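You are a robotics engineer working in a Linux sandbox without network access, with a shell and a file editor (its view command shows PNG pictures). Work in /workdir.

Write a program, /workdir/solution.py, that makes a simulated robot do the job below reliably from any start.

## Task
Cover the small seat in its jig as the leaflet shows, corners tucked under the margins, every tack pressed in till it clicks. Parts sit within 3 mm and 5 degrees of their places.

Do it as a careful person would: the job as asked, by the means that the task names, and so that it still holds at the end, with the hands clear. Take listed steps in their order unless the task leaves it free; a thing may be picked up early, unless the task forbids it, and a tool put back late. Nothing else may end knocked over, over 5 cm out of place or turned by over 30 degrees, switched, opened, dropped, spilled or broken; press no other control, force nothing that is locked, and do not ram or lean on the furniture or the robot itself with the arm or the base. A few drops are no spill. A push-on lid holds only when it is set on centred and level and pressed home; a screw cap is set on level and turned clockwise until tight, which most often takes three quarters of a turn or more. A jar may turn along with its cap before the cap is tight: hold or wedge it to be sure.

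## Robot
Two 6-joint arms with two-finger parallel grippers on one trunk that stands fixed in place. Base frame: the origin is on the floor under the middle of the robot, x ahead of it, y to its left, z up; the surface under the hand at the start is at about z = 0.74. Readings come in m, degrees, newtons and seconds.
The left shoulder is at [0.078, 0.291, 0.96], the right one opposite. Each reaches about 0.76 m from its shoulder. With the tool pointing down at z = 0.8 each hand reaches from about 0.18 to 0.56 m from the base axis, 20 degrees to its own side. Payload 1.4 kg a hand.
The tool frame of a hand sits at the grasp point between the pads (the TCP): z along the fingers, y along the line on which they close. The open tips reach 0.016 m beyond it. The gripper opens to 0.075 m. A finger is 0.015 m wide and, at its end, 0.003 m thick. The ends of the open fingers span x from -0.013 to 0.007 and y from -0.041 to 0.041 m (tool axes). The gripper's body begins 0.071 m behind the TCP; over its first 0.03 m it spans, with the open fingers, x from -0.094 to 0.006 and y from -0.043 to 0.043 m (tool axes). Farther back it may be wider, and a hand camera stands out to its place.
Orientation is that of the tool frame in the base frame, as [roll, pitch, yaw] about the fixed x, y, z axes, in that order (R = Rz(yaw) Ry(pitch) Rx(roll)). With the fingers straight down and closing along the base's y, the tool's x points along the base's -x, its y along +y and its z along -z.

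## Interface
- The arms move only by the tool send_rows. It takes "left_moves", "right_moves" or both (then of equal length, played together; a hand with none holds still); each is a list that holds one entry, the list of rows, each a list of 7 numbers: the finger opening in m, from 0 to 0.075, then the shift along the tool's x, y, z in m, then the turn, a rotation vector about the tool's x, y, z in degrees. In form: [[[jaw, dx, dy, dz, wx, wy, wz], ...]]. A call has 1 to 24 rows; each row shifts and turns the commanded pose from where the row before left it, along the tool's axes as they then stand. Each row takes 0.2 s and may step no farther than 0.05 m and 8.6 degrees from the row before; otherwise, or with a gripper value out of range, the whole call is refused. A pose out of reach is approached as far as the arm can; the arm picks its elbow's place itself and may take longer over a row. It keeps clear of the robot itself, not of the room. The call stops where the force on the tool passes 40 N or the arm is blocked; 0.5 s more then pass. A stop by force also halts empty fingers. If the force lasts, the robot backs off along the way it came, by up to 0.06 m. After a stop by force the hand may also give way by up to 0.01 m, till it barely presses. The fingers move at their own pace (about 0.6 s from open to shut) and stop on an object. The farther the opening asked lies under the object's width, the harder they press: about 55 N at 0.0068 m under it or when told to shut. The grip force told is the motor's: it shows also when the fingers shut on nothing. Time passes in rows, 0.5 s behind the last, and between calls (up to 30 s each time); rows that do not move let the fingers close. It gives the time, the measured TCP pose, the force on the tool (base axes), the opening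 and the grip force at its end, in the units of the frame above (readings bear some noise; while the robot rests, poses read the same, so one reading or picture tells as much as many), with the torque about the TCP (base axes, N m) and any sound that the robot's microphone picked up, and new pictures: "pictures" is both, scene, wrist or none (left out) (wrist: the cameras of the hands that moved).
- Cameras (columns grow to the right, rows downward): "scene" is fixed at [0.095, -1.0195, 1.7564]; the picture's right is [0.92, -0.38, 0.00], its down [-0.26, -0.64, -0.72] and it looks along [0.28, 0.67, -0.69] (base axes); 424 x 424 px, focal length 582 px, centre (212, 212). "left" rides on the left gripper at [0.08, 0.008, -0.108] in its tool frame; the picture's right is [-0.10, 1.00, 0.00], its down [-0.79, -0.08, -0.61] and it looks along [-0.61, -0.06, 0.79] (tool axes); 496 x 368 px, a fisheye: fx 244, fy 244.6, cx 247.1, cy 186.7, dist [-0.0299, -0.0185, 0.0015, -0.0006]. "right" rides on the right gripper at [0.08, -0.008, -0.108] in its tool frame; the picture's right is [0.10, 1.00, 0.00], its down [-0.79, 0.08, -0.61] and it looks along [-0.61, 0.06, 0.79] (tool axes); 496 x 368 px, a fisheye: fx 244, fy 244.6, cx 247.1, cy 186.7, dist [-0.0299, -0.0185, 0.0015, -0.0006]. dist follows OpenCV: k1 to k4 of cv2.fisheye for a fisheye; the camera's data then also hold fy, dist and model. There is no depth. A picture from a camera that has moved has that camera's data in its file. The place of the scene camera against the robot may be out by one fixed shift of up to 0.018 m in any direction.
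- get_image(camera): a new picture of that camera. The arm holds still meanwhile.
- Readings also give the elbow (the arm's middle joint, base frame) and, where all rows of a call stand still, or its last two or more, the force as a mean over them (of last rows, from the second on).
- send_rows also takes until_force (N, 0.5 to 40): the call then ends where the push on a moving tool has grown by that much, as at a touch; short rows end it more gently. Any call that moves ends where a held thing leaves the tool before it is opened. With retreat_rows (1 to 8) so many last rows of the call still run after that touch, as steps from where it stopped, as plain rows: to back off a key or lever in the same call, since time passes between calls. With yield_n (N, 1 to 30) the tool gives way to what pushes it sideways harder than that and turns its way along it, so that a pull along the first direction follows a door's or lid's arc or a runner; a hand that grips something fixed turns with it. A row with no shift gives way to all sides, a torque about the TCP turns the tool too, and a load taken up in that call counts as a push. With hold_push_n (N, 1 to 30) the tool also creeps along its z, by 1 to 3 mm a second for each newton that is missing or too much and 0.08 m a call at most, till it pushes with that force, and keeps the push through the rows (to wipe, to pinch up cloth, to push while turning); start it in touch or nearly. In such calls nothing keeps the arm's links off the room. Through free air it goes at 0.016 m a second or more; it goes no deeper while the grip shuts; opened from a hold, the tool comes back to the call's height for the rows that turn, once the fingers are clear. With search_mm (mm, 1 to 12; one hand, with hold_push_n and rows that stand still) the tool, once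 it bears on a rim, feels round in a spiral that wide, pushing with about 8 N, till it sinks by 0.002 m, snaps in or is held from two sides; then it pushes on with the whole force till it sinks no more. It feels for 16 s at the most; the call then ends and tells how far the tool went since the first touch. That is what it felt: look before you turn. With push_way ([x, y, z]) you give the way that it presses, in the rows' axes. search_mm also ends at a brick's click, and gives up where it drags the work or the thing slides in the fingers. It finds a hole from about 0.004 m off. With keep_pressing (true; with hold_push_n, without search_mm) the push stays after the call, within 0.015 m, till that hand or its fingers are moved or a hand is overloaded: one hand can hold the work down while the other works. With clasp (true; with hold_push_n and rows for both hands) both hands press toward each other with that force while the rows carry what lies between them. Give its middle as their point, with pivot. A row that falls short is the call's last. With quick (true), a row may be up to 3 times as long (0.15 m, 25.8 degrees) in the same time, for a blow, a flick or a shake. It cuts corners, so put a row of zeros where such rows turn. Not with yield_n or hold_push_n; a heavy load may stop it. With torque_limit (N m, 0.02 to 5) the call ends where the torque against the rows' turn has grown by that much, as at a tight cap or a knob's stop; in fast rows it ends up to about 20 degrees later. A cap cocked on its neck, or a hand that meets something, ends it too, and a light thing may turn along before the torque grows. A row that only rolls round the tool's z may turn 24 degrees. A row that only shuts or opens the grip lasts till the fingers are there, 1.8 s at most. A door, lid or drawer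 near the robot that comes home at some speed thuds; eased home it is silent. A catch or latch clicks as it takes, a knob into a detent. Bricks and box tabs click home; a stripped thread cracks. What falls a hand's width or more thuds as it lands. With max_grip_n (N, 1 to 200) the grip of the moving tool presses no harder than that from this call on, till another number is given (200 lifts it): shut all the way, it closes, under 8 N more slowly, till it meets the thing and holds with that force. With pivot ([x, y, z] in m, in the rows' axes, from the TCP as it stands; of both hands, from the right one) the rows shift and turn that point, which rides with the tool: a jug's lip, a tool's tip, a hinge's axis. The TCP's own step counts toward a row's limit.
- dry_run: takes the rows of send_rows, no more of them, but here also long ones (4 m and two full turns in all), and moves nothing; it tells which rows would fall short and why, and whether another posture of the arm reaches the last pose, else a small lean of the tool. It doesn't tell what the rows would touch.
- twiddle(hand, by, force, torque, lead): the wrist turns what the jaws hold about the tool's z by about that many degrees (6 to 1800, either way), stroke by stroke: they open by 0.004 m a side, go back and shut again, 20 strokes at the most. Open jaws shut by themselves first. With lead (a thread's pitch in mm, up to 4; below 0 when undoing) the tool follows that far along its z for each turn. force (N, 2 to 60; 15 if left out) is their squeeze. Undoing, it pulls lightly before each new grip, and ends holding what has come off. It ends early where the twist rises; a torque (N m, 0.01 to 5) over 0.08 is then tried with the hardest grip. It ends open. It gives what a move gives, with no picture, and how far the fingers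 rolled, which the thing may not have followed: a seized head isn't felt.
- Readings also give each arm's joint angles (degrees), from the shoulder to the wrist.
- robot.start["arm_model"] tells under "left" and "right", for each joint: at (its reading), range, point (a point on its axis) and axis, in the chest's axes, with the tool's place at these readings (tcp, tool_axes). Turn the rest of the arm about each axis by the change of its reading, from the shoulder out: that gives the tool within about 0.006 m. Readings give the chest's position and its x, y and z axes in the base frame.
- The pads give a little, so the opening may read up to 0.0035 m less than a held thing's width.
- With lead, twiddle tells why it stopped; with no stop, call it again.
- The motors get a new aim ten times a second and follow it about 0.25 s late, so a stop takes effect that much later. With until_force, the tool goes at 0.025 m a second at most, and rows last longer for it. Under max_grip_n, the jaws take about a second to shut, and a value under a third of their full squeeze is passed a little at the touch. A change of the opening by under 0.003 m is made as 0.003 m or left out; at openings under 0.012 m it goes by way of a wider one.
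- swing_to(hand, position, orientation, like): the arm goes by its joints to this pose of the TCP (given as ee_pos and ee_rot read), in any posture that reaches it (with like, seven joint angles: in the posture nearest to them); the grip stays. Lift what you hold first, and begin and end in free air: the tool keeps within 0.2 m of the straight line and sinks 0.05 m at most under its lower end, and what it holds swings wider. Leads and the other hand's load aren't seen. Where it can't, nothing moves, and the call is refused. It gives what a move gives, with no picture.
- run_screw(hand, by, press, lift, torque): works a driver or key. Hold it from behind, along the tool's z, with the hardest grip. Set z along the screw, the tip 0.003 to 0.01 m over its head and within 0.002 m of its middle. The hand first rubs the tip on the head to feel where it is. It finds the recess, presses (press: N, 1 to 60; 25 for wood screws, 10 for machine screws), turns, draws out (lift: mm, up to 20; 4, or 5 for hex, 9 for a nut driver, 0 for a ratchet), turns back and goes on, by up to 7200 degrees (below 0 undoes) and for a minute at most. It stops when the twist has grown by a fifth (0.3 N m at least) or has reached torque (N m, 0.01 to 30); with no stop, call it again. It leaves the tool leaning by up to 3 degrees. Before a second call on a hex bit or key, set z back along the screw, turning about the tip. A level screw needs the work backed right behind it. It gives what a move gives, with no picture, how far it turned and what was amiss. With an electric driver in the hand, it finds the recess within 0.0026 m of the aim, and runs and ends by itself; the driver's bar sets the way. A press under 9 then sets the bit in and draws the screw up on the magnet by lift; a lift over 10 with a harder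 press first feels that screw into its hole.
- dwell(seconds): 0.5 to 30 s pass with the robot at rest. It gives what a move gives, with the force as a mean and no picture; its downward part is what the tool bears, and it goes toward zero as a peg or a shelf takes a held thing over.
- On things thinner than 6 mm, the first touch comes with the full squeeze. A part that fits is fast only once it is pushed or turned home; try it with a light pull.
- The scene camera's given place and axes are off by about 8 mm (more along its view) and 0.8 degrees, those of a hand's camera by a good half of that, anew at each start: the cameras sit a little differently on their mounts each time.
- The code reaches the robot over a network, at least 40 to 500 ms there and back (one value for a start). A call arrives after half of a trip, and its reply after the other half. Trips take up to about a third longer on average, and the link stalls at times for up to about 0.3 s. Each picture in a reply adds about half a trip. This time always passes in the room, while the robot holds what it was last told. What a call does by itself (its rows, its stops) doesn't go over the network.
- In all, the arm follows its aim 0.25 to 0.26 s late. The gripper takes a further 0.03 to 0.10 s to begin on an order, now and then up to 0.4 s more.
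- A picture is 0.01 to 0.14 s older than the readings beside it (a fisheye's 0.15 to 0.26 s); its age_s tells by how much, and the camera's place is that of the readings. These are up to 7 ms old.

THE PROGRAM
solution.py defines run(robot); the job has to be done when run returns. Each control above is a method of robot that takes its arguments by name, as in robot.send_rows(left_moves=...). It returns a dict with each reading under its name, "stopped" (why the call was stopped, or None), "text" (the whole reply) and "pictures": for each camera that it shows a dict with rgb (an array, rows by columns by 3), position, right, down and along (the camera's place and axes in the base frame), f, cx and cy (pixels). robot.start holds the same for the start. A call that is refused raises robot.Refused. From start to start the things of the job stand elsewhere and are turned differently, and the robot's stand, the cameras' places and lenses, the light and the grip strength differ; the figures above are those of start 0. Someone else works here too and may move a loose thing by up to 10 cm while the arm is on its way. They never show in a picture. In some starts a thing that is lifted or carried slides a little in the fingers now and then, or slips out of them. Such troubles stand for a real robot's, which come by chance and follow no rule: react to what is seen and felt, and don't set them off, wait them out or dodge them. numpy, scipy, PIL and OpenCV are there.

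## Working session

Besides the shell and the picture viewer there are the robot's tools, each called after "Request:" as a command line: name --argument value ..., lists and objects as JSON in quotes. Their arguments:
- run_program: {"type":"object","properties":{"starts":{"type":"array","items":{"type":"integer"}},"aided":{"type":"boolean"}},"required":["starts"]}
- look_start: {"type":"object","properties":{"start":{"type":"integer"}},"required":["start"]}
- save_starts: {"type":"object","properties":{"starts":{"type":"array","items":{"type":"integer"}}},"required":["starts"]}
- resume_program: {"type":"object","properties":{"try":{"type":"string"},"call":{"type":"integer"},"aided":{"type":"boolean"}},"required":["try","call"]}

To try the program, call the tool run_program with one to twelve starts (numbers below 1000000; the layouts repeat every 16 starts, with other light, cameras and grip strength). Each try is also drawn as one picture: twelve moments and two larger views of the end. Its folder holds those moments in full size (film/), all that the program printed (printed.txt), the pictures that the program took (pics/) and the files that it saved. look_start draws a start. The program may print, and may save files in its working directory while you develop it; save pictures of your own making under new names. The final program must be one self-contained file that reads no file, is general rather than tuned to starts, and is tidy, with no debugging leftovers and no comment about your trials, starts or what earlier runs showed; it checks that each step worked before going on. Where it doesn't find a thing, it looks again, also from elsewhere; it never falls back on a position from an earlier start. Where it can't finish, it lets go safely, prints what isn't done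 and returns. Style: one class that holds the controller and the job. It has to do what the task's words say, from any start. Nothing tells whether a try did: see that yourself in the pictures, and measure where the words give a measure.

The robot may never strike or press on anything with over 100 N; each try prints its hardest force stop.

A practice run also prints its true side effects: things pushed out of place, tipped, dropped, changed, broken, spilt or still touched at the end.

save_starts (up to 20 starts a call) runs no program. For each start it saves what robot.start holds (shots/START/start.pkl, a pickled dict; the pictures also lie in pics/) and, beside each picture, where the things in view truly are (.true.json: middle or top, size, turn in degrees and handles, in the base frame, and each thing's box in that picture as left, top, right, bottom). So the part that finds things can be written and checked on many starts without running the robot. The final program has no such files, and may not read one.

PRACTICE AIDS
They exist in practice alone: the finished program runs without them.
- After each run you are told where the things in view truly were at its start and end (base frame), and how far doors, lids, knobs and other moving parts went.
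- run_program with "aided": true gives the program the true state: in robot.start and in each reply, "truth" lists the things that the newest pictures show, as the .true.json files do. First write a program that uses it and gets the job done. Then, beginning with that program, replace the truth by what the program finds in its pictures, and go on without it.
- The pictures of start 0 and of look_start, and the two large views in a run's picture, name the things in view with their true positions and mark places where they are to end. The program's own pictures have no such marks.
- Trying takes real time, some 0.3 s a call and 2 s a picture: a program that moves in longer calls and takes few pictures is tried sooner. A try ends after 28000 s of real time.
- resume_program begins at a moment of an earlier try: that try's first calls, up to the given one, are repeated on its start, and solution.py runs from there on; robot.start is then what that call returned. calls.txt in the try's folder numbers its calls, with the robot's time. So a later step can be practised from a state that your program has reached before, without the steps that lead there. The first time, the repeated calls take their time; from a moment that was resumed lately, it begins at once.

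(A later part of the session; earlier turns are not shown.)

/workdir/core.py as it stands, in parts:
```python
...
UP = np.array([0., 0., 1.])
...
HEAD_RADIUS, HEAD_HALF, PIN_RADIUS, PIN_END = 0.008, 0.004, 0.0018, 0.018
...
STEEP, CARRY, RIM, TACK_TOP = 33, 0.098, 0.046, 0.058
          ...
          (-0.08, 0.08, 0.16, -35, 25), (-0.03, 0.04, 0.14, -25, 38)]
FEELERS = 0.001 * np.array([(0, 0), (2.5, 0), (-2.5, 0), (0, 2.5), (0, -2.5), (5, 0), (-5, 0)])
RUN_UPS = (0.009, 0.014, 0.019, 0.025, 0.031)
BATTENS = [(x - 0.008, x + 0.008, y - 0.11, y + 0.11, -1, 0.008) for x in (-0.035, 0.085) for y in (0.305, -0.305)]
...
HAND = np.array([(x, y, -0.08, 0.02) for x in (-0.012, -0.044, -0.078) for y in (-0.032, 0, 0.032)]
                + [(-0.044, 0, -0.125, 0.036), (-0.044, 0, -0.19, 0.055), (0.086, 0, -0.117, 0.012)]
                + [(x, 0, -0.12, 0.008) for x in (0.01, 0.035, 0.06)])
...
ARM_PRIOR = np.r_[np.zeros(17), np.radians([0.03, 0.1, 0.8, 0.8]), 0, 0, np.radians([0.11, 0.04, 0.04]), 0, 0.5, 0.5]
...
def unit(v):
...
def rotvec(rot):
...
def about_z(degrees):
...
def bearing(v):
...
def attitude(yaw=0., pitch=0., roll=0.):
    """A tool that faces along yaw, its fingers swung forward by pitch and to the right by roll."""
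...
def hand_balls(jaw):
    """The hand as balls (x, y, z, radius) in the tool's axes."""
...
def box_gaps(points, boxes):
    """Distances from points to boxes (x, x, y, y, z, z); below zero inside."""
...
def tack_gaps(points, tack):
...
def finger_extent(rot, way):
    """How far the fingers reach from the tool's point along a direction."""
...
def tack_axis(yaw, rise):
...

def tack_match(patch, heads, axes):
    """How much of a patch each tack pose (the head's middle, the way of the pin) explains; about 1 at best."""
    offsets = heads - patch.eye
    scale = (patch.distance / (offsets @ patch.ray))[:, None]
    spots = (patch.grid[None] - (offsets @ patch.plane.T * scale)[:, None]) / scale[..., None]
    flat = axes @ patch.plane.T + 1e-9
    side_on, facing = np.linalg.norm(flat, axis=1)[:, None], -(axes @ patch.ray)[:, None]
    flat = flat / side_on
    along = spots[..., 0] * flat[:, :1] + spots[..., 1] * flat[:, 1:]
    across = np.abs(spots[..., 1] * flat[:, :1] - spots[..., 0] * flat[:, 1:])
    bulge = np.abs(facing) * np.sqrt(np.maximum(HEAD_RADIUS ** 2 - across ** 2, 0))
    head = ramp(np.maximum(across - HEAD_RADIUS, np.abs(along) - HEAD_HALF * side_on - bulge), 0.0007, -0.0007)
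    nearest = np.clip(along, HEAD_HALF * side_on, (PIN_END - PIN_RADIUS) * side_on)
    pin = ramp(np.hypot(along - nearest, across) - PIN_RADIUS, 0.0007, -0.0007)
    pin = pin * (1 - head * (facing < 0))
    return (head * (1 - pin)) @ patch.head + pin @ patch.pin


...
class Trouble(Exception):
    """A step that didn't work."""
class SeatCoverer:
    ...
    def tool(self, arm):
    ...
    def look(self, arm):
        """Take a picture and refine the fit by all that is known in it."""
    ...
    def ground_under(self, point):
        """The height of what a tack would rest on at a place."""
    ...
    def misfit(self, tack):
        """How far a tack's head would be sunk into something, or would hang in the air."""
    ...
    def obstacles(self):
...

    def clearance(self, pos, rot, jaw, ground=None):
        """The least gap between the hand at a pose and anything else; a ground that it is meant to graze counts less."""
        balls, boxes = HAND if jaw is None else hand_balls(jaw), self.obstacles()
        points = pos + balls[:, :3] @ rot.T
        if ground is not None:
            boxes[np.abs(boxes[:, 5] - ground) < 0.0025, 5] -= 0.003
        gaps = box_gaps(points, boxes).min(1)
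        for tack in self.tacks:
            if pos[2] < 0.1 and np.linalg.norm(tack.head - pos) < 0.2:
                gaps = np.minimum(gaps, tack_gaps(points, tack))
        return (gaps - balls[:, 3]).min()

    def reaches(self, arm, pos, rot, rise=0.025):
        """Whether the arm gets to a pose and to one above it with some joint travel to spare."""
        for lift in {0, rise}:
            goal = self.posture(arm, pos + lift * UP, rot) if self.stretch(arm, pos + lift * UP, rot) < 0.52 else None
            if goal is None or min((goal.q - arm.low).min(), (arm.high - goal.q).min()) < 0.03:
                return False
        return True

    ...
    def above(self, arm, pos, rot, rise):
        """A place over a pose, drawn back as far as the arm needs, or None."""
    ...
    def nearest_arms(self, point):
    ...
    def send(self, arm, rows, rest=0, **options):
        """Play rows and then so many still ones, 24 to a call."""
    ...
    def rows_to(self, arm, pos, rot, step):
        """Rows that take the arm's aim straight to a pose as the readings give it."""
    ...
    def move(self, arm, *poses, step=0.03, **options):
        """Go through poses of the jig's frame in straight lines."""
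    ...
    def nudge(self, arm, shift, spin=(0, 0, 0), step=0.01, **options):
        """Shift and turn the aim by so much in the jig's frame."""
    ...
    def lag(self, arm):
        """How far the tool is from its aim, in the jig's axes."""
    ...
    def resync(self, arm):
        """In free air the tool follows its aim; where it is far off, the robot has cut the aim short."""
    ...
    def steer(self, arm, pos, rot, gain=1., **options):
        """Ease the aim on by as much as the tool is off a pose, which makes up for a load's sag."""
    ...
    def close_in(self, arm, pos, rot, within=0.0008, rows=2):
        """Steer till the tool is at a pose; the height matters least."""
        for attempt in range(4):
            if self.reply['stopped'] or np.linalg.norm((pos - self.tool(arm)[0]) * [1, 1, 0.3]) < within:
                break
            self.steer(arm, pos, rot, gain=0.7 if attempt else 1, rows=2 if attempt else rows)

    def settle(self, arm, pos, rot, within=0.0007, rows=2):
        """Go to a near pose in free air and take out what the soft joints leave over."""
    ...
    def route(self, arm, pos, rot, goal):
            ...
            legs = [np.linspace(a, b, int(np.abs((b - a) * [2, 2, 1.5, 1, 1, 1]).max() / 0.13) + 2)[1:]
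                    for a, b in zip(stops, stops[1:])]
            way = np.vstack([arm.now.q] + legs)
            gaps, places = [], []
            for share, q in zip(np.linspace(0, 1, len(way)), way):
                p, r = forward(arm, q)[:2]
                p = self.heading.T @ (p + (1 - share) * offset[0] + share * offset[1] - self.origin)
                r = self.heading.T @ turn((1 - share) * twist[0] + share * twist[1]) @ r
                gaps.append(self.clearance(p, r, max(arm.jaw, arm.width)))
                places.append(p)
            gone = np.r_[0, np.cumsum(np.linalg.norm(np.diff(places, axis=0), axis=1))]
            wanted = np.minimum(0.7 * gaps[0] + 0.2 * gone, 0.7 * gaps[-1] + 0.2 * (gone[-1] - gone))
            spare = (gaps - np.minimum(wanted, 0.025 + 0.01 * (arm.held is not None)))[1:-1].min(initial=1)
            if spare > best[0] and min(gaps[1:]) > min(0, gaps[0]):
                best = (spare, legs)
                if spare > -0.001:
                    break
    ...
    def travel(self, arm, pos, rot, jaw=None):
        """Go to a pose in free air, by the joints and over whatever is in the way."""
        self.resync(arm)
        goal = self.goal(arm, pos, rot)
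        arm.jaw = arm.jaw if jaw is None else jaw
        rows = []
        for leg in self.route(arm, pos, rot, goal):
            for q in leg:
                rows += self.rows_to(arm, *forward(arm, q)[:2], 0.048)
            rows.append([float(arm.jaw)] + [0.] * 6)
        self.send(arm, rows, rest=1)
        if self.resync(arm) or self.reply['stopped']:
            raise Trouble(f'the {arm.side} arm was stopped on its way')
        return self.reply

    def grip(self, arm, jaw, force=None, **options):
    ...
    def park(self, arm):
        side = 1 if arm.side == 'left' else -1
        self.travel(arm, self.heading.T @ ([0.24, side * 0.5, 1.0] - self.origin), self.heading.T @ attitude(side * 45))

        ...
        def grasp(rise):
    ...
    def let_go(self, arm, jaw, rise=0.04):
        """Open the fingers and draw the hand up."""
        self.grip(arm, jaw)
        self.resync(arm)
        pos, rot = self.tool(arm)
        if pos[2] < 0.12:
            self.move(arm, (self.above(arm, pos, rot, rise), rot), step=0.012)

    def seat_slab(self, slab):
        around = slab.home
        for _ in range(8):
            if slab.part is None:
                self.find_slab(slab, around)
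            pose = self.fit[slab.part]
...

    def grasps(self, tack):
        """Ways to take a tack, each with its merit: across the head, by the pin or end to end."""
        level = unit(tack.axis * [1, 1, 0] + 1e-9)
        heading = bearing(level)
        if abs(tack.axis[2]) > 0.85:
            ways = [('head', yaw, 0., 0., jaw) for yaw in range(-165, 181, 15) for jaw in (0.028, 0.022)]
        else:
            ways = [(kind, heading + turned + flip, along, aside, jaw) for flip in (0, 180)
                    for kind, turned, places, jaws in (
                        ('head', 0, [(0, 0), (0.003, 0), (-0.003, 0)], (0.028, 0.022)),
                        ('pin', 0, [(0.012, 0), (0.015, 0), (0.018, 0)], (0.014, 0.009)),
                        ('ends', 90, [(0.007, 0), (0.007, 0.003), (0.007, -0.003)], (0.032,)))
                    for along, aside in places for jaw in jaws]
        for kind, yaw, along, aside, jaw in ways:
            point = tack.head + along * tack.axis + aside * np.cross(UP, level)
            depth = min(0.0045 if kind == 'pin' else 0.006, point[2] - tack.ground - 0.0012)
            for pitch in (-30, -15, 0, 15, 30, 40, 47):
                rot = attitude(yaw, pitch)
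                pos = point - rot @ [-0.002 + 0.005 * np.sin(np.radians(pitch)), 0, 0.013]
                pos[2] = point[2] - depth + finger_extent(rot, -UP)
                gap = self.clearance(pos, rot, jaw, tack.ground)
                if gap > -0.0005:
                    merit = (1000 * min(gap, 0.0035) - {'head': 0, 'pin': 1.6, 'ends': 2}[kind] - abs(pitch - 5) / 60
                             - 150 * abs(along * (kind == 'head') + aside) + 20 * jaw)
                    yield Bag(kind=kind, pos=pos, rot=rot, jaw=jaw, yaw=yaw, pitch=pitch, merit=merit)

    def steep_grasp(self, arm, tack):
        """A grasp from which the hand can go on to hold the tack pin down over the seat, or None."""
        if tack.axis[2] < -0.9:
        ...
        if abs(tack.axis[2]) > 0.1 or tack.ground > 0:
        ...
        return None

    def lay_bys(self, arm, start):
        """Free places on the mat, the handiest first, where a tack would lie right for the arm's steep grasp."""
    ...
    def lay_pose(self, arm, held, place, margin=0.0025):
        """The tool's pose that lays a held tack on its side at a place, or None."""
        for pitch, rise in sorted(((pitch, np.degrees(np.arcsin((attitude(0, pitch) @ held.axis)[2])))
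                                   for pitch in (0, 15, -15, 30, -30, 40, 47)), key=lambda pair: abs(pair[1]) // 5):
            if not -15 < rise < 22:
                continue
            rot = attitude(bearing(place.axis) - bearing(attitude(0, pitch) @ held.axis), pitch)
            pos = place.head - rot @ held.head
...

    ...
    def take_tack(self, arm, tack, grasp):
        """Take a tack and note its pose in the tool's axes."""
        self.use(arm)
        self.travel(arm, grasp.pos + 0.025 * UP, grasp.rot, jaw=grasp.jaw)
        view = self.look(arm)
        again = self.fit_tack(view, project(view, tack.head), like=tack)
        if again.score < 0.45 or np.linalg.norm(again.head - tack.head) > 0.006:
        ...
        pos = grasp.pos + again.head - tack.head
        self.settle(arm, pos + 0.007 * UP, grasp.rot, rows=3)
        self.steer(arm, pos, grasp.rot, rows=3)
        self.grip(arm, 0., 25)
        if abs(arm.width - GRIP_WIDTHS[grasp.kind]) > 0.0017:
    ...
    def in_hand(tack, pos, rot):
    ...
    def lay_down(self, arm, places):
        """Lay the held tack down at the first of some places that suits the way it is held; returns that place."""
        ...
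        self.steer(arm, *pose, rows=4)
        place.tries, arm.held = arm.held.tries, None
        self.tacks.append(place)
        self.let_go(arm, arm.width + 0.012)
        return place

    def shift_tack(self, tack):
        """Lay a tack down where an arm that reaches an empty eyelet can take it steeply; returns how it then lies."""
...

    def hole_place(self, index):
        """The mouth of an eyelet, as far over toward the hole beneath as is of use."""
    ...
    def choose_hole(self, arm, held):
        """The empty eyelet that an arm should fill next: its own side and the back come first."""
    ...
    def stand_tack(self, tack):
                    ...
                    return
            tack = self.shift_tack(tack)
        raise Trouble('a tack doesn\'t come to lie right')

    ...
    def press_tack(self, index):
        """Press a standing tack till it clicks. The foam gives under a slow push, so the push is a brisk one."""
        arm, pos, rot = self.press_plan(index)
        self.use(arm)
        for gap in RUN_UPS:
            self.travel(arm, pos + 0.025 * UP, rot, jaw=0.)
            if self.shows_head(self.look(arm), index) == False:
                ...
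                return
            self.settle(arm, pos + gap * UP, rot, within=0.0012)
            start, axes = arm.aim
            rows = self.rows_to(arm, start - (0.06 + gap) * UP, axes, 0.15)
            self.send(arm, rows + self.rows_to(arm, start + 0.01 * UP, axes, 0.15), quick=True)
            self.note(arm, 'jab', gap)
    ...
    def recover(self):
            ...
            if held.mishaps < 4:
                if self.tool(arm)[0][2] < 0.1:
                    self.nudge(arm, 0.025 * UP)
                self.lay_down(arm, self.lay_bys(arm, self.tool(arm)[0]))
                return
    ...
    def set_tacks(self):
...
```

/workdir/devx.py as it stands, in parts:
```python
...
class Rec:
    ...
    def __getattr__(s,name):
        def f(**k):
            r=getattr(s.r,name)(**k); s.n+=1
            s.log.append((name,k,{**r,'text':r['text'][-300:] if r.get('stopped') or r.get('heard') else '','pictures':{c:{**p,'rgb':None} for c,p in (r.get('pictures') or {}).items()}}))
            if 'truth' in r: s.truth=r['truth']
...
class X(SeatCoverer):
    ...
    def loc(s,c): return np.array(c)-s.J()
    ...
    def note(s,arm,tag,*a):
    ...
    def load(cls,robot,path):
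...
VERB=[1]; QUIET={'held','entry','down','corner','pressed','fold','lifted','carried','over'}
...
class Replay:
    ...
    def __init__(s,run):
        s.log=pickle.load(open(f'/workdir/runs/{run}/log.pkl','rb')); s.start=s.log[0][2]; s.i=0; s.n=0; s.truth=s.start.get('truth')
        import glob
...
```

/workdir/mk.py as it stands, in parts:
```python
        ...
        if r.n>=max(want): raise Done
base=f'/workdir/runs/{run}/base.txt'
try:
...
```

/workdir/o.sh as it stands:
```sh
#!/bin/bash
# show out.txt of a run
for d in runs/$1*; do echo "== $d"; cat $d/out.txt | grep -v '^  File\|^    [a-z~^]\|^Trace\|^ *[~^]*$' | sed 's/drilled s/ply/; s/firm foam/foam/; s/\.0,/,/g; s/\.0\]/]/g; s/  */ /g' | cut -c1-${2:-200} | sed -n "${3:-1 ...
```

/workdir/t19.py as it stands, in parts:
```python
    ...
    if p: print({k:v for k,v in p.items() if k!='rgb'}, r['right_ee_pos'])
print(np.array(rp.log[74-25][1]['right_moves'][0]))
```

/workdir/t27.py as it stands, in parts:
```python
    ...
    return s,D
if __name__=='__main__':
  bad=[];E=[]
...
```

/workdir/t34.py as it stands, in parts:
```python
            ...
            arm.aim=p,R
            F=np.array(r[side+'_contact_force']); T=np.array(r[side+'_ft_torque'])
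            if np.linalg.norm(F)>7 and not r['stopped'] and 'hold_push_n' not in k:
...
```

```bash
cd /workdir && ./o.sh 038_start3 150 | head -14; echo ...; ./o.sh 038_start3 150 | grep -B6 -A7 '!506' ; echo; ./o.sh 038_start3 150 | grep -B3 -A1 "doesn't get to" | head -6;  ./o.sh 038_start4 150 | grep -B3 -A8 '!242'; ./o.sh 038_start4 150 | grep -B3 -A1 "doesn't get to" | head -6
```

```text
== runs/038_start3
#45 l found [0.0254 0.3053 0.0379 0.0002 0. 0.0023] t 93 p [-30 41 143] w 0.075
 truth [('foam', [25, 305, 23], -90, 0), ('ply', [25, -305, 13], -90, 0)] {}
#45 l plan left [31. -5.1405] 0.016 [0. 0. 0.004] t 93 p [-30 41 143] w 0.075
 !58 thud None []
#64 r found [ 0.0001 -0.0002 0.0333 -0.0001 0. -0.0075] t 141 p [-16 7 119] w 0.075
 truth [('foam', [-1, 0, 19], -90, 0), ('ply', [25, -305, 13], -90, 0)] {'front margin': -46.8}
#64 r found [ 0.0251 -0.3051 0.017 -0.0014 0.0017 -0.0006] t 141 p [-16 7 119] w 0.075
 truth [('foam', [-1, 0, 19], -90, 0), ('ply', [25, -305, 13], -90, 0)] {'front margin': -46.8}
#64 r plan right [25. 0.] 0.0 [0. 0. 0.034] t 141 p [-16 7 119] w 0.075
#83 r found [-0.001 0.0009 0.0436 0.0012 0.0006 0.0014] t 185 p [-13 7 130] w 0.075
 truth [('foam', [-1, 2, 19], -90, 0), ('ply', [-1, 2, 38], -90, 0)] {'front margin': -46.9}
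 truth [('foam', [0, 2, 19], -90, 0), ('ply', [-1, 2, 38], -90, 0)] {'back margin': 91.2, 'front margin': 91.2, 'left margin': 91.2}
CHECKPOINT folded 138
...
the right hand has no clear way; going on
#494 r inspect 0.9 0 | mid [-231 -275 -1] 180 err [ 0.3 -1.3 0. ] 180 | t 1192 p [-211 -298 45] w 0.0598
#496 r inspect 0.99 0 | mid [-230 -275 -1] 180 err [ 1.3 -0.6 0. ] 180 | t 1197 p [-194 -278 40] w 0.0598
#496 r shift head -105 -30 3.1 t 1197 p [-194 -278 40] w 0.0598
#498 r again head 0.51 [-0.7 -0. 0. ] | mid [-230 -275 -1] 180 err [ 0.5 -0.6 0. ] 180 | t 1204 p [-221 -273 28] w 0.0217
the right hand doesn't get to its place; going on
 !506 thud None []
a tack isn't where it was; going on
#512 l inspect 1.06 0 | mid [-153 459 -1] 180 err [ 1.6 -0.7 0. ] 180 | t 1232 p [-124 458 44] w 0.0598
#514 l inspect 1.01 0 | mid [-154 460 -1] 180 err [1.1 0.5 0. ] 180 | t 1237 p [-137 480 40] w 0.0598
neither hand can get at a tack; going on
the right arm was stopped on its way; going on
#533 r inspect 1.18 99 | mid [-141 0 8] 90 err [-1.6 1. -0. ] 91 | t 1288 p [-159 12 59] w 0.0598
#533 r shift head 99 -15 3.3 t 1288 p [-159 12 59] w 0.0598

#496 r inspect 0.99 0 | mid [-230 -275 -1] 180 err [ 1.3 -0.6 0. ] 180 | t 1197 p [-194 -278 40] w 0.0598
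#496 r shift head -105 -30 3.1 t 1197 p [-194 -278 40] w 0.0598
#498 r again head 0.51 [-0.7 -0. 0. ] | mid [-230 -275 -1] 180 err [ 0.5 -0.6 0. ] 180 | t 1204 p [-221 -273 28] w 0.0217
the right hand doesn't get to its place; going on
 !506 thud None []
#233 r inspect 1.24 -94 | mid [-109 -401 8] 90 err [ 0.2 -1.1 -0. ] 91 | t 584 p [ -83 -374 60] w 0.0592
#233 r shift head -94 0 4.0 t 584 p [ -83 -374 60] w 0.0592
#235 r again head 0.99 [-0.2 -1.4 0. ] | mid [-109 -402 8] 90 err [ 0.1 -2.5 -0. ] 91 | t 590 p [-108 -389 41] w 0.0282
 !242 None stopped in row 20 (right hand): the held thing left the tool; the commanded pose is now the measured []
the right arm was stopped on its way; going on
#247 r inspect 1.12 -62 | mid [-146 -112 8] 90 err [-0.1 -0.2 -0. ] 91 | t 623 p [-170 -62 60] w 0.0598
#249 r again head 1.01 [ 0.1 -0.5 0. ] | mid [-146 -113 8] 90 err [-0. -0.7 -0. ] 91 | t 627 p [-154 -100 44] w 0.0279
#259 r tried 10.4 | mid [ 78 -60 48] 3 err [-0.4 -0.6 -0.4] 4 | t 657 p [ 67 -61 62] w 0.015
#261 r press 0 right 22 0 t 659 p [ 66 -61 84] w 0.0258
#263 r standing 0 0.9 t 664 p [ 74 -61 99] w 0.0
 !266 snap None []
#266 r jab 0.009 t 670 p [ 71 -61 90] w 0.0
#210 r inspect 1.14 74 | mid [-221 -121 -4] 90 err [1. 1.1 0. ] 91 | t 529 p [-190 -118 47] w 0.0602
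#210 r shift pin 74 15 -1.9 t 529 p [-190 -118 47] w 0.0602
#212 r again pin 1.24 [0.3 1.5 0. ] | mid [-221 -119 -4] 90 err [0.8 2.7 0. ] 91 | t 534 p [-217 -117 32] w 0.0095
the right hand doesn't get to its place; going on
#223 r inspect 1.27 124 | mid [-139 -139 8] 90 err [-0.9 0.8 -0. ] 91 | t 563 p [-127 -171 60] w 0.0602
```

```bash
cd /workdir && cat > lg.py <<'E'
"lg.py RUN from to: replay a run and list calls"
import os,sys,inspect as I
run=sys.argv[1]; os.environ['CORE']=f'/workdir/runs/{run}'; a,b=int(sys.argv[2]),int(sys.argv[3])
from devx import *
import devx,core
core.print=lambda *a:None; devx.say=lambda *a:None; VERB[0]=0
r=Replay(run)
class Done(BaseException): pass
class Y(X):
    def take(s,reply):
        X.take(s,reply)
        if r.n>=a and s.active:
            A=s.active; k=r.log[r.i][1]; rows=(k.get('left_moves') or k.get('right_moves'))[0]
            who=[f.function for f in I.stack(0)[2:6] if f.function not in('send','<module>','ease')]
            p,R=s.tool(A); T=[t for t in (r.truth or []) if any(n in t['name'] for n in ('tack','foam','ply'))]
            t=min(T,key=lambda t:np.linalg.norm(s.loc(t['centre'])-p)) if T and reply.get('pictures') else None
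            f=lambda v:str(np.round(v).astype(int).tolist()).replace(' ','')
            print(r.n,'/'.join(who[:3]),len(rows),'p',f(p*1000),'lag',f(s.lag(A)*1000),round(np.degrees(np.linalg.norm(rotvec(A.aim[1].T@A.now.rot))),1),'q',f(np.degrees(A.now.q)),'F',f(reply[A.side+'_contact_force']),'w',round(A.width*1000,1),reply.get('heard') or '',(reply['stopped'] or '')[:70],(f(s.loc(t['centre'])*1000),t['tilt']) if t else '')
        if r.n>=b: raise Done
base=f'/workdir/runs/{run}/base.txt'
try:
    if os.path.exists(base):
        s=Y.load(r,open(base).read().strip()); s.set_tacks()
    else: Y(r).run()
except Done: pass
E
python lg.py 038_start3 52 60 > a1.txt; python lg.py 038_start3 497 508 > a2.txt & python lg.py 038_start4 211 221 > a3.txt; wait; cat a1.txt a2.txt a3.txt
```

```text
52 picture/see_held_slab/carry_slab 1 p [17,307,124] lag [-3,0,-6] 1.0 q [14,30,93,24,92,16] F [4,-1,-1] w 27.9   ('[23,306,106]', 2)
53 move/carry_slab/seat_slab 13 p [-15,0,150] lag [-2,0,-3] 1.0 q [50,58,41,44,116,42] F [-6,7,-2] w 25.1   
54 picture/see_held_slab/carry_slab 1 p [-14,0,151] lag [-2,1,-3] 0.9 q [50,59,41,44,116,42] F [0,2,0] w 24.8   ('[-6,-1,135]', 15)
55 steer/carry_slab/seat_slab 9 p [-13,-1,136] lag [-2,1,-3] 1.0 q [49,61,39,44,115,43] F [-1,3,-1] w 23.9   
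56 picture/see_held_slab/carry_slab 1 p [-13,-1,136] lag [-2,1,-3] 0.9 q [49,61,39,44,115,43] F [-2,1,-1] w 23.9   ('[-4,-2,119]', 14)
57 steer/close_in/carry_slab 13 p [-16,2,115] lag [-2,1,-2] 0.8 q [49,63,39,45,113,44] F [-1,1,-1] w 23.2   
58 steer/carry_slab/seat_slab 19 p [-9,1,66] lag [4,0,2] 0.8 q [48,67,42,38,112,44] F [0,0,2] w 24.5 thud  
59 grip/let_go/seat_slab 1 p [-11,3,65] lag [2,2,0] 0.2 q [48,67,42,39,112,45] F [-1,1,0] w 52.7   
60 move/let_go/seat_slab 4 p [-12,3,104] lag [-1,0,-1] 0.1 q [48,66,34,47,112,45] F [-1,2,-2] w 52.7   
497 travel/take_tack/shift_tack 18 p [-222,-274,28] lag [9,2,-3] 1.3 q [-50,35,124,38,66,52] F [-1,0,1] w 21.7   
498 picture/look/take_tack 1 p [-222,-274,28] lag [9,2,-3] 1.3 q [-50,35,124,38,66,52] F [1,-1,0] w 21.7   ('[-231,-274,-1]', 180)
499 settle/take_tack/shift_tack 10 p [-222,-271,18] lag [9,6,5] 2.9 q [-51,37,124,36,64,52] F [-1,-2,4] w 21.7   
500 steer/close_in/settle 9 p [-224,-273,17] lag [17,10,9] 5.4 q [-51,37,124,36,65,52] F [0,0,4] w 21.7   
501 steer/close_in/settle 9 p [-225,-274,17] lag [21,12,12] 6.7 q [-52,37,124,36,65,52] F [3,0,4] w 22.0   
502 steer/close_in/settle 9 p [-238,-276,6] lag [12,12,4] 4.1 q [-52,38,125,36,70,52] F [0,1,2] w 21.7   
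503 steer/close_in/settle 9 p [-238,-279,7] lag [7,10,0] 2.7 q [-52,38,125,35,70,51] F [0,1,1] w 21.7   
504 grip/let_go/recover 1 p [-238,-279,7] lag [0,0,0] 0.0 q [-52,38,125,35,70,51] F [-1,0,2] w 21.7   
505 move/let_go/recover 3 p [-236,-283,28] lag [2,-4,-4] 1.1 q [-52,33,124,39,70,52] F [1,0,-1] w 21.7   
506 travel/view_ground/inspect 18 p [-202,-284,37] lag [-1,-4,-5] 1.5 q [-25,28,118,37,92,4] F [0,0,-1] w 59.8 thud  
507 picture/look/view_ground 1 p [-202,-284,37] lag [-1,-4,-5] 1.5 q [-25,28,118,37,92,4] F [0,-1,0] w 59.8   ('[-29,-99,46]', 0)
508 grip/let_go/recover 1 p [-202,-284,37] lag [-1,-4,-5] 1.5 q [-25,28,118,37,92,4] F [0,0,-1] w 59.8   
211 travel/take_tack/shift_tack 13 p [-217,-116,32] lag [3,1,-1] 0.7 q [0,12,142,24,74,-70] F [0,0,1] w 9.5   
212 picture/look/take_tack 1 p [-217,-116,32] lag [3,1,-1] 0.7 q [0,12,142,24,74,-70] F [1,-1,0] w 9.5   ('[-222,-122,-4]', 91)
213 settle/take_tack/shift_tack 10 p [-216,-115,19] lag [4,1,4] 0.9 q [0,15,143,20,74,-69] F [0,-1,6] w 9.5   
214 steer/close_in/settle 9 p [-216,-115,19] lag [7,1,8] 1.6 q [0,15,143,20,74,-70] F [-2,1,13] w 9.5   
215 steer/close_in/settle 9 p [-216,-116,19] lag [10,0,10] 2.0 q [0,15,143,20,74,-70] F [-2,0,17] w 9.5   
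216 steer/close_in/settle 9 p [-216,-116,19] lag [13,1,13] 2.5 q [0,15,143,20,74,-70] F [-2,0,21] w 9.5   
217 steer/close_in/settle 9 p [-216,-115,19] lag [15,1,15] 3.0 q [0,15,143,20,74,-70] F [-3,0,24] w 9.5   
218 grip/let_go/recover 1 p [-216,-115,19] lag [0,0,0] 0.0 q [0,15,143,20,74,-70] F [-3,0,24] w 9.5   
219 move/let_go/recover 3 p [-227,-115,26] lag [-12,0,-17] 2.2 q [0,13,143,24,74,-71] F [-3,2,2] w 9.5   
220 travel/view_ground/inspect 24 p [-210,-129,98] lag [-83,49,42] 89.2 q [-9,12,123,46,79,0] F [-2,0,-1] w 60.2   
221 travel/view_ground/inspect 24 p [-127,-172,61] lag [2,1,3] 0.6 q [-19,28,111,44,85,78] F [0,0,0] w 60.2   
```

```bash
cd /workdir && python - <<'E'
s=open('core.py').read()
def sub(a,b,n=1):
    global s
    assert s.count(a)==n,(s.count(a),a)
    s=s.replace(a,b)
def between(a,b,new):
    global s
    i=s.index(a); k=s.index(b,i); s=s[:i]+new+s[k:]
# route with the jaw that is asked for
sub("gaps.append(self.clearance(p, r, max(arm.jaw, arm.width)))","gaps.append(self.clearance(p, r, arm.jaw if arm.held is None else arm.width))")
sub("""        arm.jaw = arm.jaw if jaw is None else jaw
        rows = []
""","""        arm.jaw = arm.jaw if jaw is None else jaw
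        rows = [[float(arm.jaw)] + [0.] * 6] * (3 if arm.held is None and arm.jaw < arm.width - 0.005 else 0)
""")
sub("""self.heading.T @ attitude(side * 45))""","""self.heading.T @ attitude(side * 45, 15))""")
sub("""([0.24, side * 0.5, 1.0] - self.origin)""","""([0.27, side * 0.53, 1.0] - self.origin)""")
sub("""            if self.reply['stopped'] or np.linalg.norm((pos - self.tool(arm)[0]) * [1, 1, 0.3]) < within:
                break
""","""            blocked = self.reply['stopped'] or self.lag(arm)[2] > 0.006
            if blocked or np.linalg.norm((pos - self.tool(arm)[0]) * [1, 1, 0.3]) < within:
                break
""")
sub("""        self.grip(arm, jaw)
        self.resync(arm)
        pos, rot = self.tool(arm)
        if pos[2] < 0.12:
            self.move(arm, (self.above(arm, pos, rot, rise), rot), step=0.012)
""","""        self.grip(arm, jaw)
        self.draw_up(arm, rise)

    def draw_up(self, arm, rise):
        pos, rot = self.tool(arm)
        if np.linalg.norm(self.lag(arm)) > 0.008:
            self.send(arm, self.rows_to(arm, arm.now.pos, arm.now.rot, 0.012))
        if pos[2] < 0.12:
            place = self.above(arm, pos, rot, rise)
            self.nudge(arm, rise * UP if place is None else place - pos, step=0.012)
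""")
sub("""        held = arm.held
        self.resync(arm)
        if held is not None and arm.width > 0.0012:""","""        held = arm.held
        if held is not None and arm.width > 0.0012:""")
sub("""                if self.tool(arm)[0][2] < 0.1:
                    self.nudge(arm, 0.025 * UP)
""","""                self.draw_up(arm, 0.025)
""")
sub("""        self.travel(arm, grasp.pos + 0.025 * UP, grasp.rot, jaw=grasp.jaw)
        view = self.look(arm)
""","""        over = grasp.pos + (0.032 if tack.axis[2] > 0.5 else 0.026) * UP
        self.travel(arm, over, grasp.rot, jaw=grasp.jaw)
        self.close_in(arm, over, grasp.rot, within=0.003)
        view = self.look(arm)
""")
sub("""        self.settle(arm, pos + 0.007 * UP, grasp.rot, rows=3)
        self.steer(arm, pos, grasp.rot, rows=3)
""","""        self.settle(arm, pos + (0.018 if tack.axis[2] > 0.5 else 0.012) * UP, grasp.rot, rows=2)
        self.steer(arm, pos, grasp.rot, rows=5)
""")
sub("RUN_UPS = (0.009, 0.014, 0.019, 0.025, 0.031)","RUN_UPS = 0.001 * np.array([(9, 0), (12, -2), (15, 2), (19, -3), (24, 0)])")
sub("""        for gap in RUN_UPS:
""","""        lean = rot[:, 2] * [1, 1, 0]
        for gap, further in RUN_UPS:
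""")
sub("""            self.settle(arm, pos + gap * UP, rot, within=0.0012)
            start, axes = arm.aim
            rows = self.rows_to(arm, start - (0.06 + gap) * UP, axes, 0.15)
""","""            self.settle(arm, pos + gap * UP - 0.0105 * lean + further * unit(lean), rot, within=0.0012)
            start, axes = arm.aim
            rows = self.rows_to(arm, start - (0.06 + gap) * (UP + 0.4 * self.heading @ lean), axes, 0.15)
""")
sub('''        """Press a standing tack till it clicks. The foam gives under a slow push, so the push is a brisk one."""''',
'''        """Press a standing tack till it clicks.

        The foam gives under a slow push, so the push is a brisk one. Leaning fingers tend to skid ahead, so they aim at
        the near side of the head and draw back a little.
        """''')
open('core.py','w').write(s)
E
python - <<'E'
import pickle
T=pickle.load(open('/workdir/alltacks.pkl','rb')); print(type(T)); k=list(T)[0] if isinstance(T,dict) else 0; print(k,T[k] if not isinstance(T[k],(list,tuple)) else T[k][:2])
E
```

```text
<class 'dict'>
0 [(array([-0.141,  0.145,  0.008]), 102.0, 91), (array([-0.11 ,  0.313,  0.008]), 176.0, 91)]
```

```bash
cd /workdir && python - <<'E'
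s=open('core.py').read()
def sub(a,b,n=1):
    global s
    assert s.count(a)==n,(s.count(a),a)
    s=s.replace(a,b)
def between(a,b,new):
    global s
    i=s.index(a); k=s.index(b,i); s=s[:i]+new+s[k:]
between("    def clearance(","    def reaches(",'''    def clearance(self, pos, rot, jaw, ground=None, prey=None):
        """The least gap between the hand at a pose and anything else.

        A ground that the hand is meant to graze counts less, and so does the tack that it is after, which gives way.
        """
        balls, boxes = HAND if jaw is None else hand_balls(jaw), self.obstacles()
        points = pos + balls[:, :3] @ rot.T
        if ground is not None:
            boxes[np.abs(boxes[:, 5] - ground) < 0.0025, 5] -= 0.003
        gaps = box_gaps(points, boxes).min(1)
        for tack in self.tacks:
            if pos[2] < 0.1 and np.linalg.norm(tack.head - pos) < 0.2:
                gaps = np.minimum(gaps, tack_gaps(points, tack) + 0.001 * (tack is prey))
        return (gaps - balls[:, 3]).min()

''')
between("    def grasps(","    def steep_grasp(",'''    def grasps(self, tack):
        """Ways to take a tack, each with its merit: across the head, by the pin or end to end."""
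        if abs(tack.axis[2]) > 0.85:
            yaws = range(-165, 181, 15)
            ways = list(product(['head'], yaws, [0], [(0.028, 0, 0), (0.022, 0, 0), (0.028, -0.004, 0)]))
            ways += product(['pin'] if tack.axis[2] > 0 else [], yaws, [0.0135], [(0.018, 0, 0)])
        else:
            yaws = bearing(tack.axis) + np.array([0, 180])
            ways = list(product(['head'], yaws, (0, 0.003, -0.003), [(0.028, 0, 0), (0.022, 0, 0), (0.022, 0, 0.002),
                                                                    (0.022, 0, -0.002), (0.022, 0, 0.003), (0.022, 0, -0.003)]))
            ways += product(['pin'], yaws, (0.012, 0.015, 0.018), [(0.014, 0, 0), (0.009, 0, 0)])
            ways += product(['ends'], yaws + 90, [0.007], [(0.032, ahead, 0) for ahead in (0, 0.003, -0.003)])
        for kind, yaw, along, (jaw, ahead, aside) in ways:
            point = tack.head + along * tack.axis + about_z(yaw) @ [ahead, aside, 0]
            depth = min(0.0045 if kind == 'pin' else 0.006, point[2] - tack.ground - 0.0012)
            for pitch in PITCHES:
                rot = attitude(yaw, pitch)
                pos = point - rot @ [-0.002 + 0.005 * np.sin(np.radians(pitch)), 0, 0.013]
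                pos[2] = point[2] - depth + finger_extent(rot, -UP)
                gap = self.clearance(pos, rot, jaw, tack.ground, tack)
                if gap > -0.001:
                    merit = (1000 * min(gap, 0.0035) - {'head': 0, 'pin': 1.2, 'ends': 1.5}[kind] - abs(pitch - 5) / 60
                             - 150 * (abs(along) * (kind == 'head') + abs(ahead)) - 50 * abs(aside) + 20 * jaw)
                    yield Bag(kind=kind, pos=pos, rot=rot, jaw=jaw, yaw=yaw, pitch=pitch, merit=merit, gap=gap)

''')
sub("""        for pitch, rise in sorted(((pitch, np.degrees(np.arcsin((attitude(0, pitch) @ held.axis)[2])))
                                   for pitch in (0, 15, -15, 30, -30, 40, 47)), key=lambda pair: abs(pair[1]) // 5):
            if not -15 < rise < 22:
                continue
""","""        for pitch in lay_pitches(held):
""")
sub("def tack_match(",'''def lay_pitches(held):
    """The pitches of the hand at which a held tack lies about level, the best first."""
    rises = {pitch: np.degrees(np.arcsin((attitude(0, pitch) @ held.axis)[2])) for pitch in PITCHES}
    return sorted((pitch for pitch in PITCHES if -15 < rises[pitch] < 22), key=lambda pitch: abs(rises[pitch]) // 5)


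def tack_match(''')
sub("FEELERS = ","PITCHES = (0, 15, -15, 30, -30, 40, 47)\nFEELERS = ")
between("    def shift_tack(","    def hole_place(",'''    def plan_shift(self, tack):
        """The arm and the grasp that take a tack, and the lay-bys where it would suit an arm that has an eyelet to fill."""
        pin_down = Bag(head=np.array([0., 0., 0.009]), axis=attitude(0, 90 - STEEP).T @ -UP)
        arms = self.nearest_arms(tack.head)
        grasps = [grasp for grasp in self.grasps(tack) if lay_pitches(self.in_hand(tack, grasp.pos, grasp.rot))]
        ways = sorted(product(grasps, arms), key=lambda way: (way[1] is not arms[0]) - way[0].merit)
        ways = list(islice(((grasp, arm) for grasp, arm in ways if self.reaches(arm, grasp.pos, grasp.rot, 0.032)
                            and self.clearance(grasp.pos + 0.026 * UP, grasp.rot, grasp.jaw) > 0.003), 16))
        ways = ways[min(max(tack.tries - 2, 0) * 2, len(ways) // 2):]
        for user in (arm for arm in arms if self.choose_hole(arm, pin_down) is not None):
            places = self.lay_bys(user, tack.head)
            for grasp, arm in ways:
                places, trials = tee(places)
                held = self.in_hand(tack, grasp.pos, grasp.rot)
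                if any(self.lay_pose(arm, held, place) for place in islice(trials, 30)):
                    self.note(arm, 'shift', grasp.kind, round(grasp.yaw), grasp.pitch, round(grasp.merit, 1))
                    return arm, grasp, places
        raise Trouble('neither hand can get at a tack')

''')
sub("""            tack = self.shift_tack(tack)
""","""            arm, grasp, places = self.plan_shift(tack)
            self.take_tack(arm, tack, grasp)
            tack = self.lay_down(arm, places)
""")
open('core.py','w').write(s)
E
cat > t36.py <<'E'
from devx import *
import devx,time
devx.say=lambda *a:None
T=pickle.load(open('alltacks.pkl','rb'))
JS={0:(.51,-.08),15:(.51,-.08),1:(.56,-.03),13:(.56,-.03),2:(.51,-.03),5:(.51,-.03),9:(.51,-.03),11:(.51,-.03),3:(.51,-.13),12:(.51,-.13),4:(.51,-.18),6:(.46,-.03),7:(.46,-.08),8:(.46,-.08),10:(.46,-.08),14:(.46,.02)}
def ideal(J):
    s=X.load(Bag(truth=None),'runs/038_start0/folded.pkl'); s.note=lambda *a:None
    s.origin=np.r_[J,0.752]; s.heading=np.eye(3)
    for a in s.arms.values(): s.fit[a.params]=ARM_PRIOR; a.slack_at=None
    return s
def mk(s,c,tilt,rng):
    for _ in range(300):
        if tilt>170: ax=UP
        elif tilt<10: ax=-UP
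        else: ax=tack_axis(rng.uniform(-180,180),tilt-91.)
        h=c-0.007*ax; g=s.ground_under(h)
        t=Bag(head=h,axis=ax,ground=g,tries=1,score=1)
        if tilt>170 or tilt<10 or (s.misfit(t)==0 and box_gaps((h+PIN_END*ax)[None],np.array(s.fixtures)).min()>0.001): return t
if __name__=='__main__':
    rng=np.random.default_rng(int(sys.argv[1]))
    for L in range(int(sys.argv[1])%2,16,2):
        s=ideal(JS[L]); s.tacks=[t for t in (mk(s,c,tilt,rng) for c,yaw,tilt in T[L]) if t]; out=[]
        for t in s.tacks:
            t0=time.time()
            try:
                arm,g,pl=s.plan_shift(t)
                if g.merit<2.5 or abs(t.axis[2])>0.1: out.append(f'{np.round(t.head*1000).astype(int).tolist()} {round(bearing(t.axis))}/{round(np.degrees(np.arcsin(t.axis[2])))} {arm.side[0]} {g.kind} p{g.pitch} g{g.gap*1000:.1f}'.replace(', ',','))
            except Trouble: out.append(f'{np.round(t.head*1000).astype(int).tolist()} {round(bearing(t.axis))}/{round(np.degrees(np.arcsin(t.axis[2])))} NONE')
        print(L,len(s.tacks),' | '.join(out),flush=True)
E
time (python t36.py 0 > a1.txt & python t36.py 1 > a2.txt; wait); cat a1.txt a2.txt
```

```text
0 10 [-223,56,-8] 0/90 r pin p47 g3.2
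2 10 [-221,138,-4] 83/16 r ends p15 g2.9 | [-144,260,21] -180/-90 l head p-30 g4.2 | [-173,-210,8] -135/0 r pin p15 g3.7 | [-156,-182,8] 61/0 r pin p15 g3.6
4 10 [-226,269,-3] -42/12 l head p15 g2.0 | [-225,-128,-4] 68/0 r head p0 g2.0 | [-225,-315,-8] 0/90 r pin p40 g5.1
6 10 
8 10 
10 10 [-226,-136,-8] 0/90 r pin p40 g4.6 | [-222,-248,-4] -147/0 r pin p0 g1.6
12 10 [-186, 10, 8] -72/0 NONE | [-168,297,8] 159/0 l pin p15 g3.7 | [-99, -336, 8] -49/0 NONE | [-169,-202,8] -142/0 r pin p30 g5.2 | [-113, -153, 8] 46/0 NONE | [-180, -277, 8] -21/0 NONE
14 10 [-218,386,-4] 164/0 l pin p0 g1.6 | [-166,335,8] 93/0 l pin p15 g1.5
1 10 [-217,111,-4] 162/0 l pin p15 g3.7 | [-147,444,8] -28/0 l pin p0 g3.5 | [-219,-397,-4] 91/0 r ends p30 g2.7
3 10 [-220,297,-4] -132/0 l pin p0 g4.0 | [-231,243,-4] -35/0 l head p0 g2.7 | [-155,460,-8] 0/90 l head p40 g4.2 | [-231,-274,-8] 0/90 r head p-30 g4.2
5 10 [-219,414,-4] 173/0 l pin p0 g1.6 | [-55,450,-4] 15/0 l pin p0 g4.0 | [-220,-164,-8] 0/90 r pin p-30 g1.3 | [-167,-324,8] -122/0 r pin p0 g4.0
7 10 [-222,-350,-4] 51/0 r head p30 g-0.3
9 10 [-117,291,8] 122/0 l head p-15 g2.6 | [-212,-259,8] 103/0 r pin p0 g3.5 | [-220,-427,-4] 109/0 r pin p15 g3.6
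11 10 [-220,256,-4] 130/0 l pin p15 g3.7
13 10 [-171,-351,8] -126/0 r pin p0 g4.0
15 10 [-215,158,-4] -171/0 l pin p0 g1.6
real	0m42.491s
user	1m20.343s
sys	0m0.217s
```

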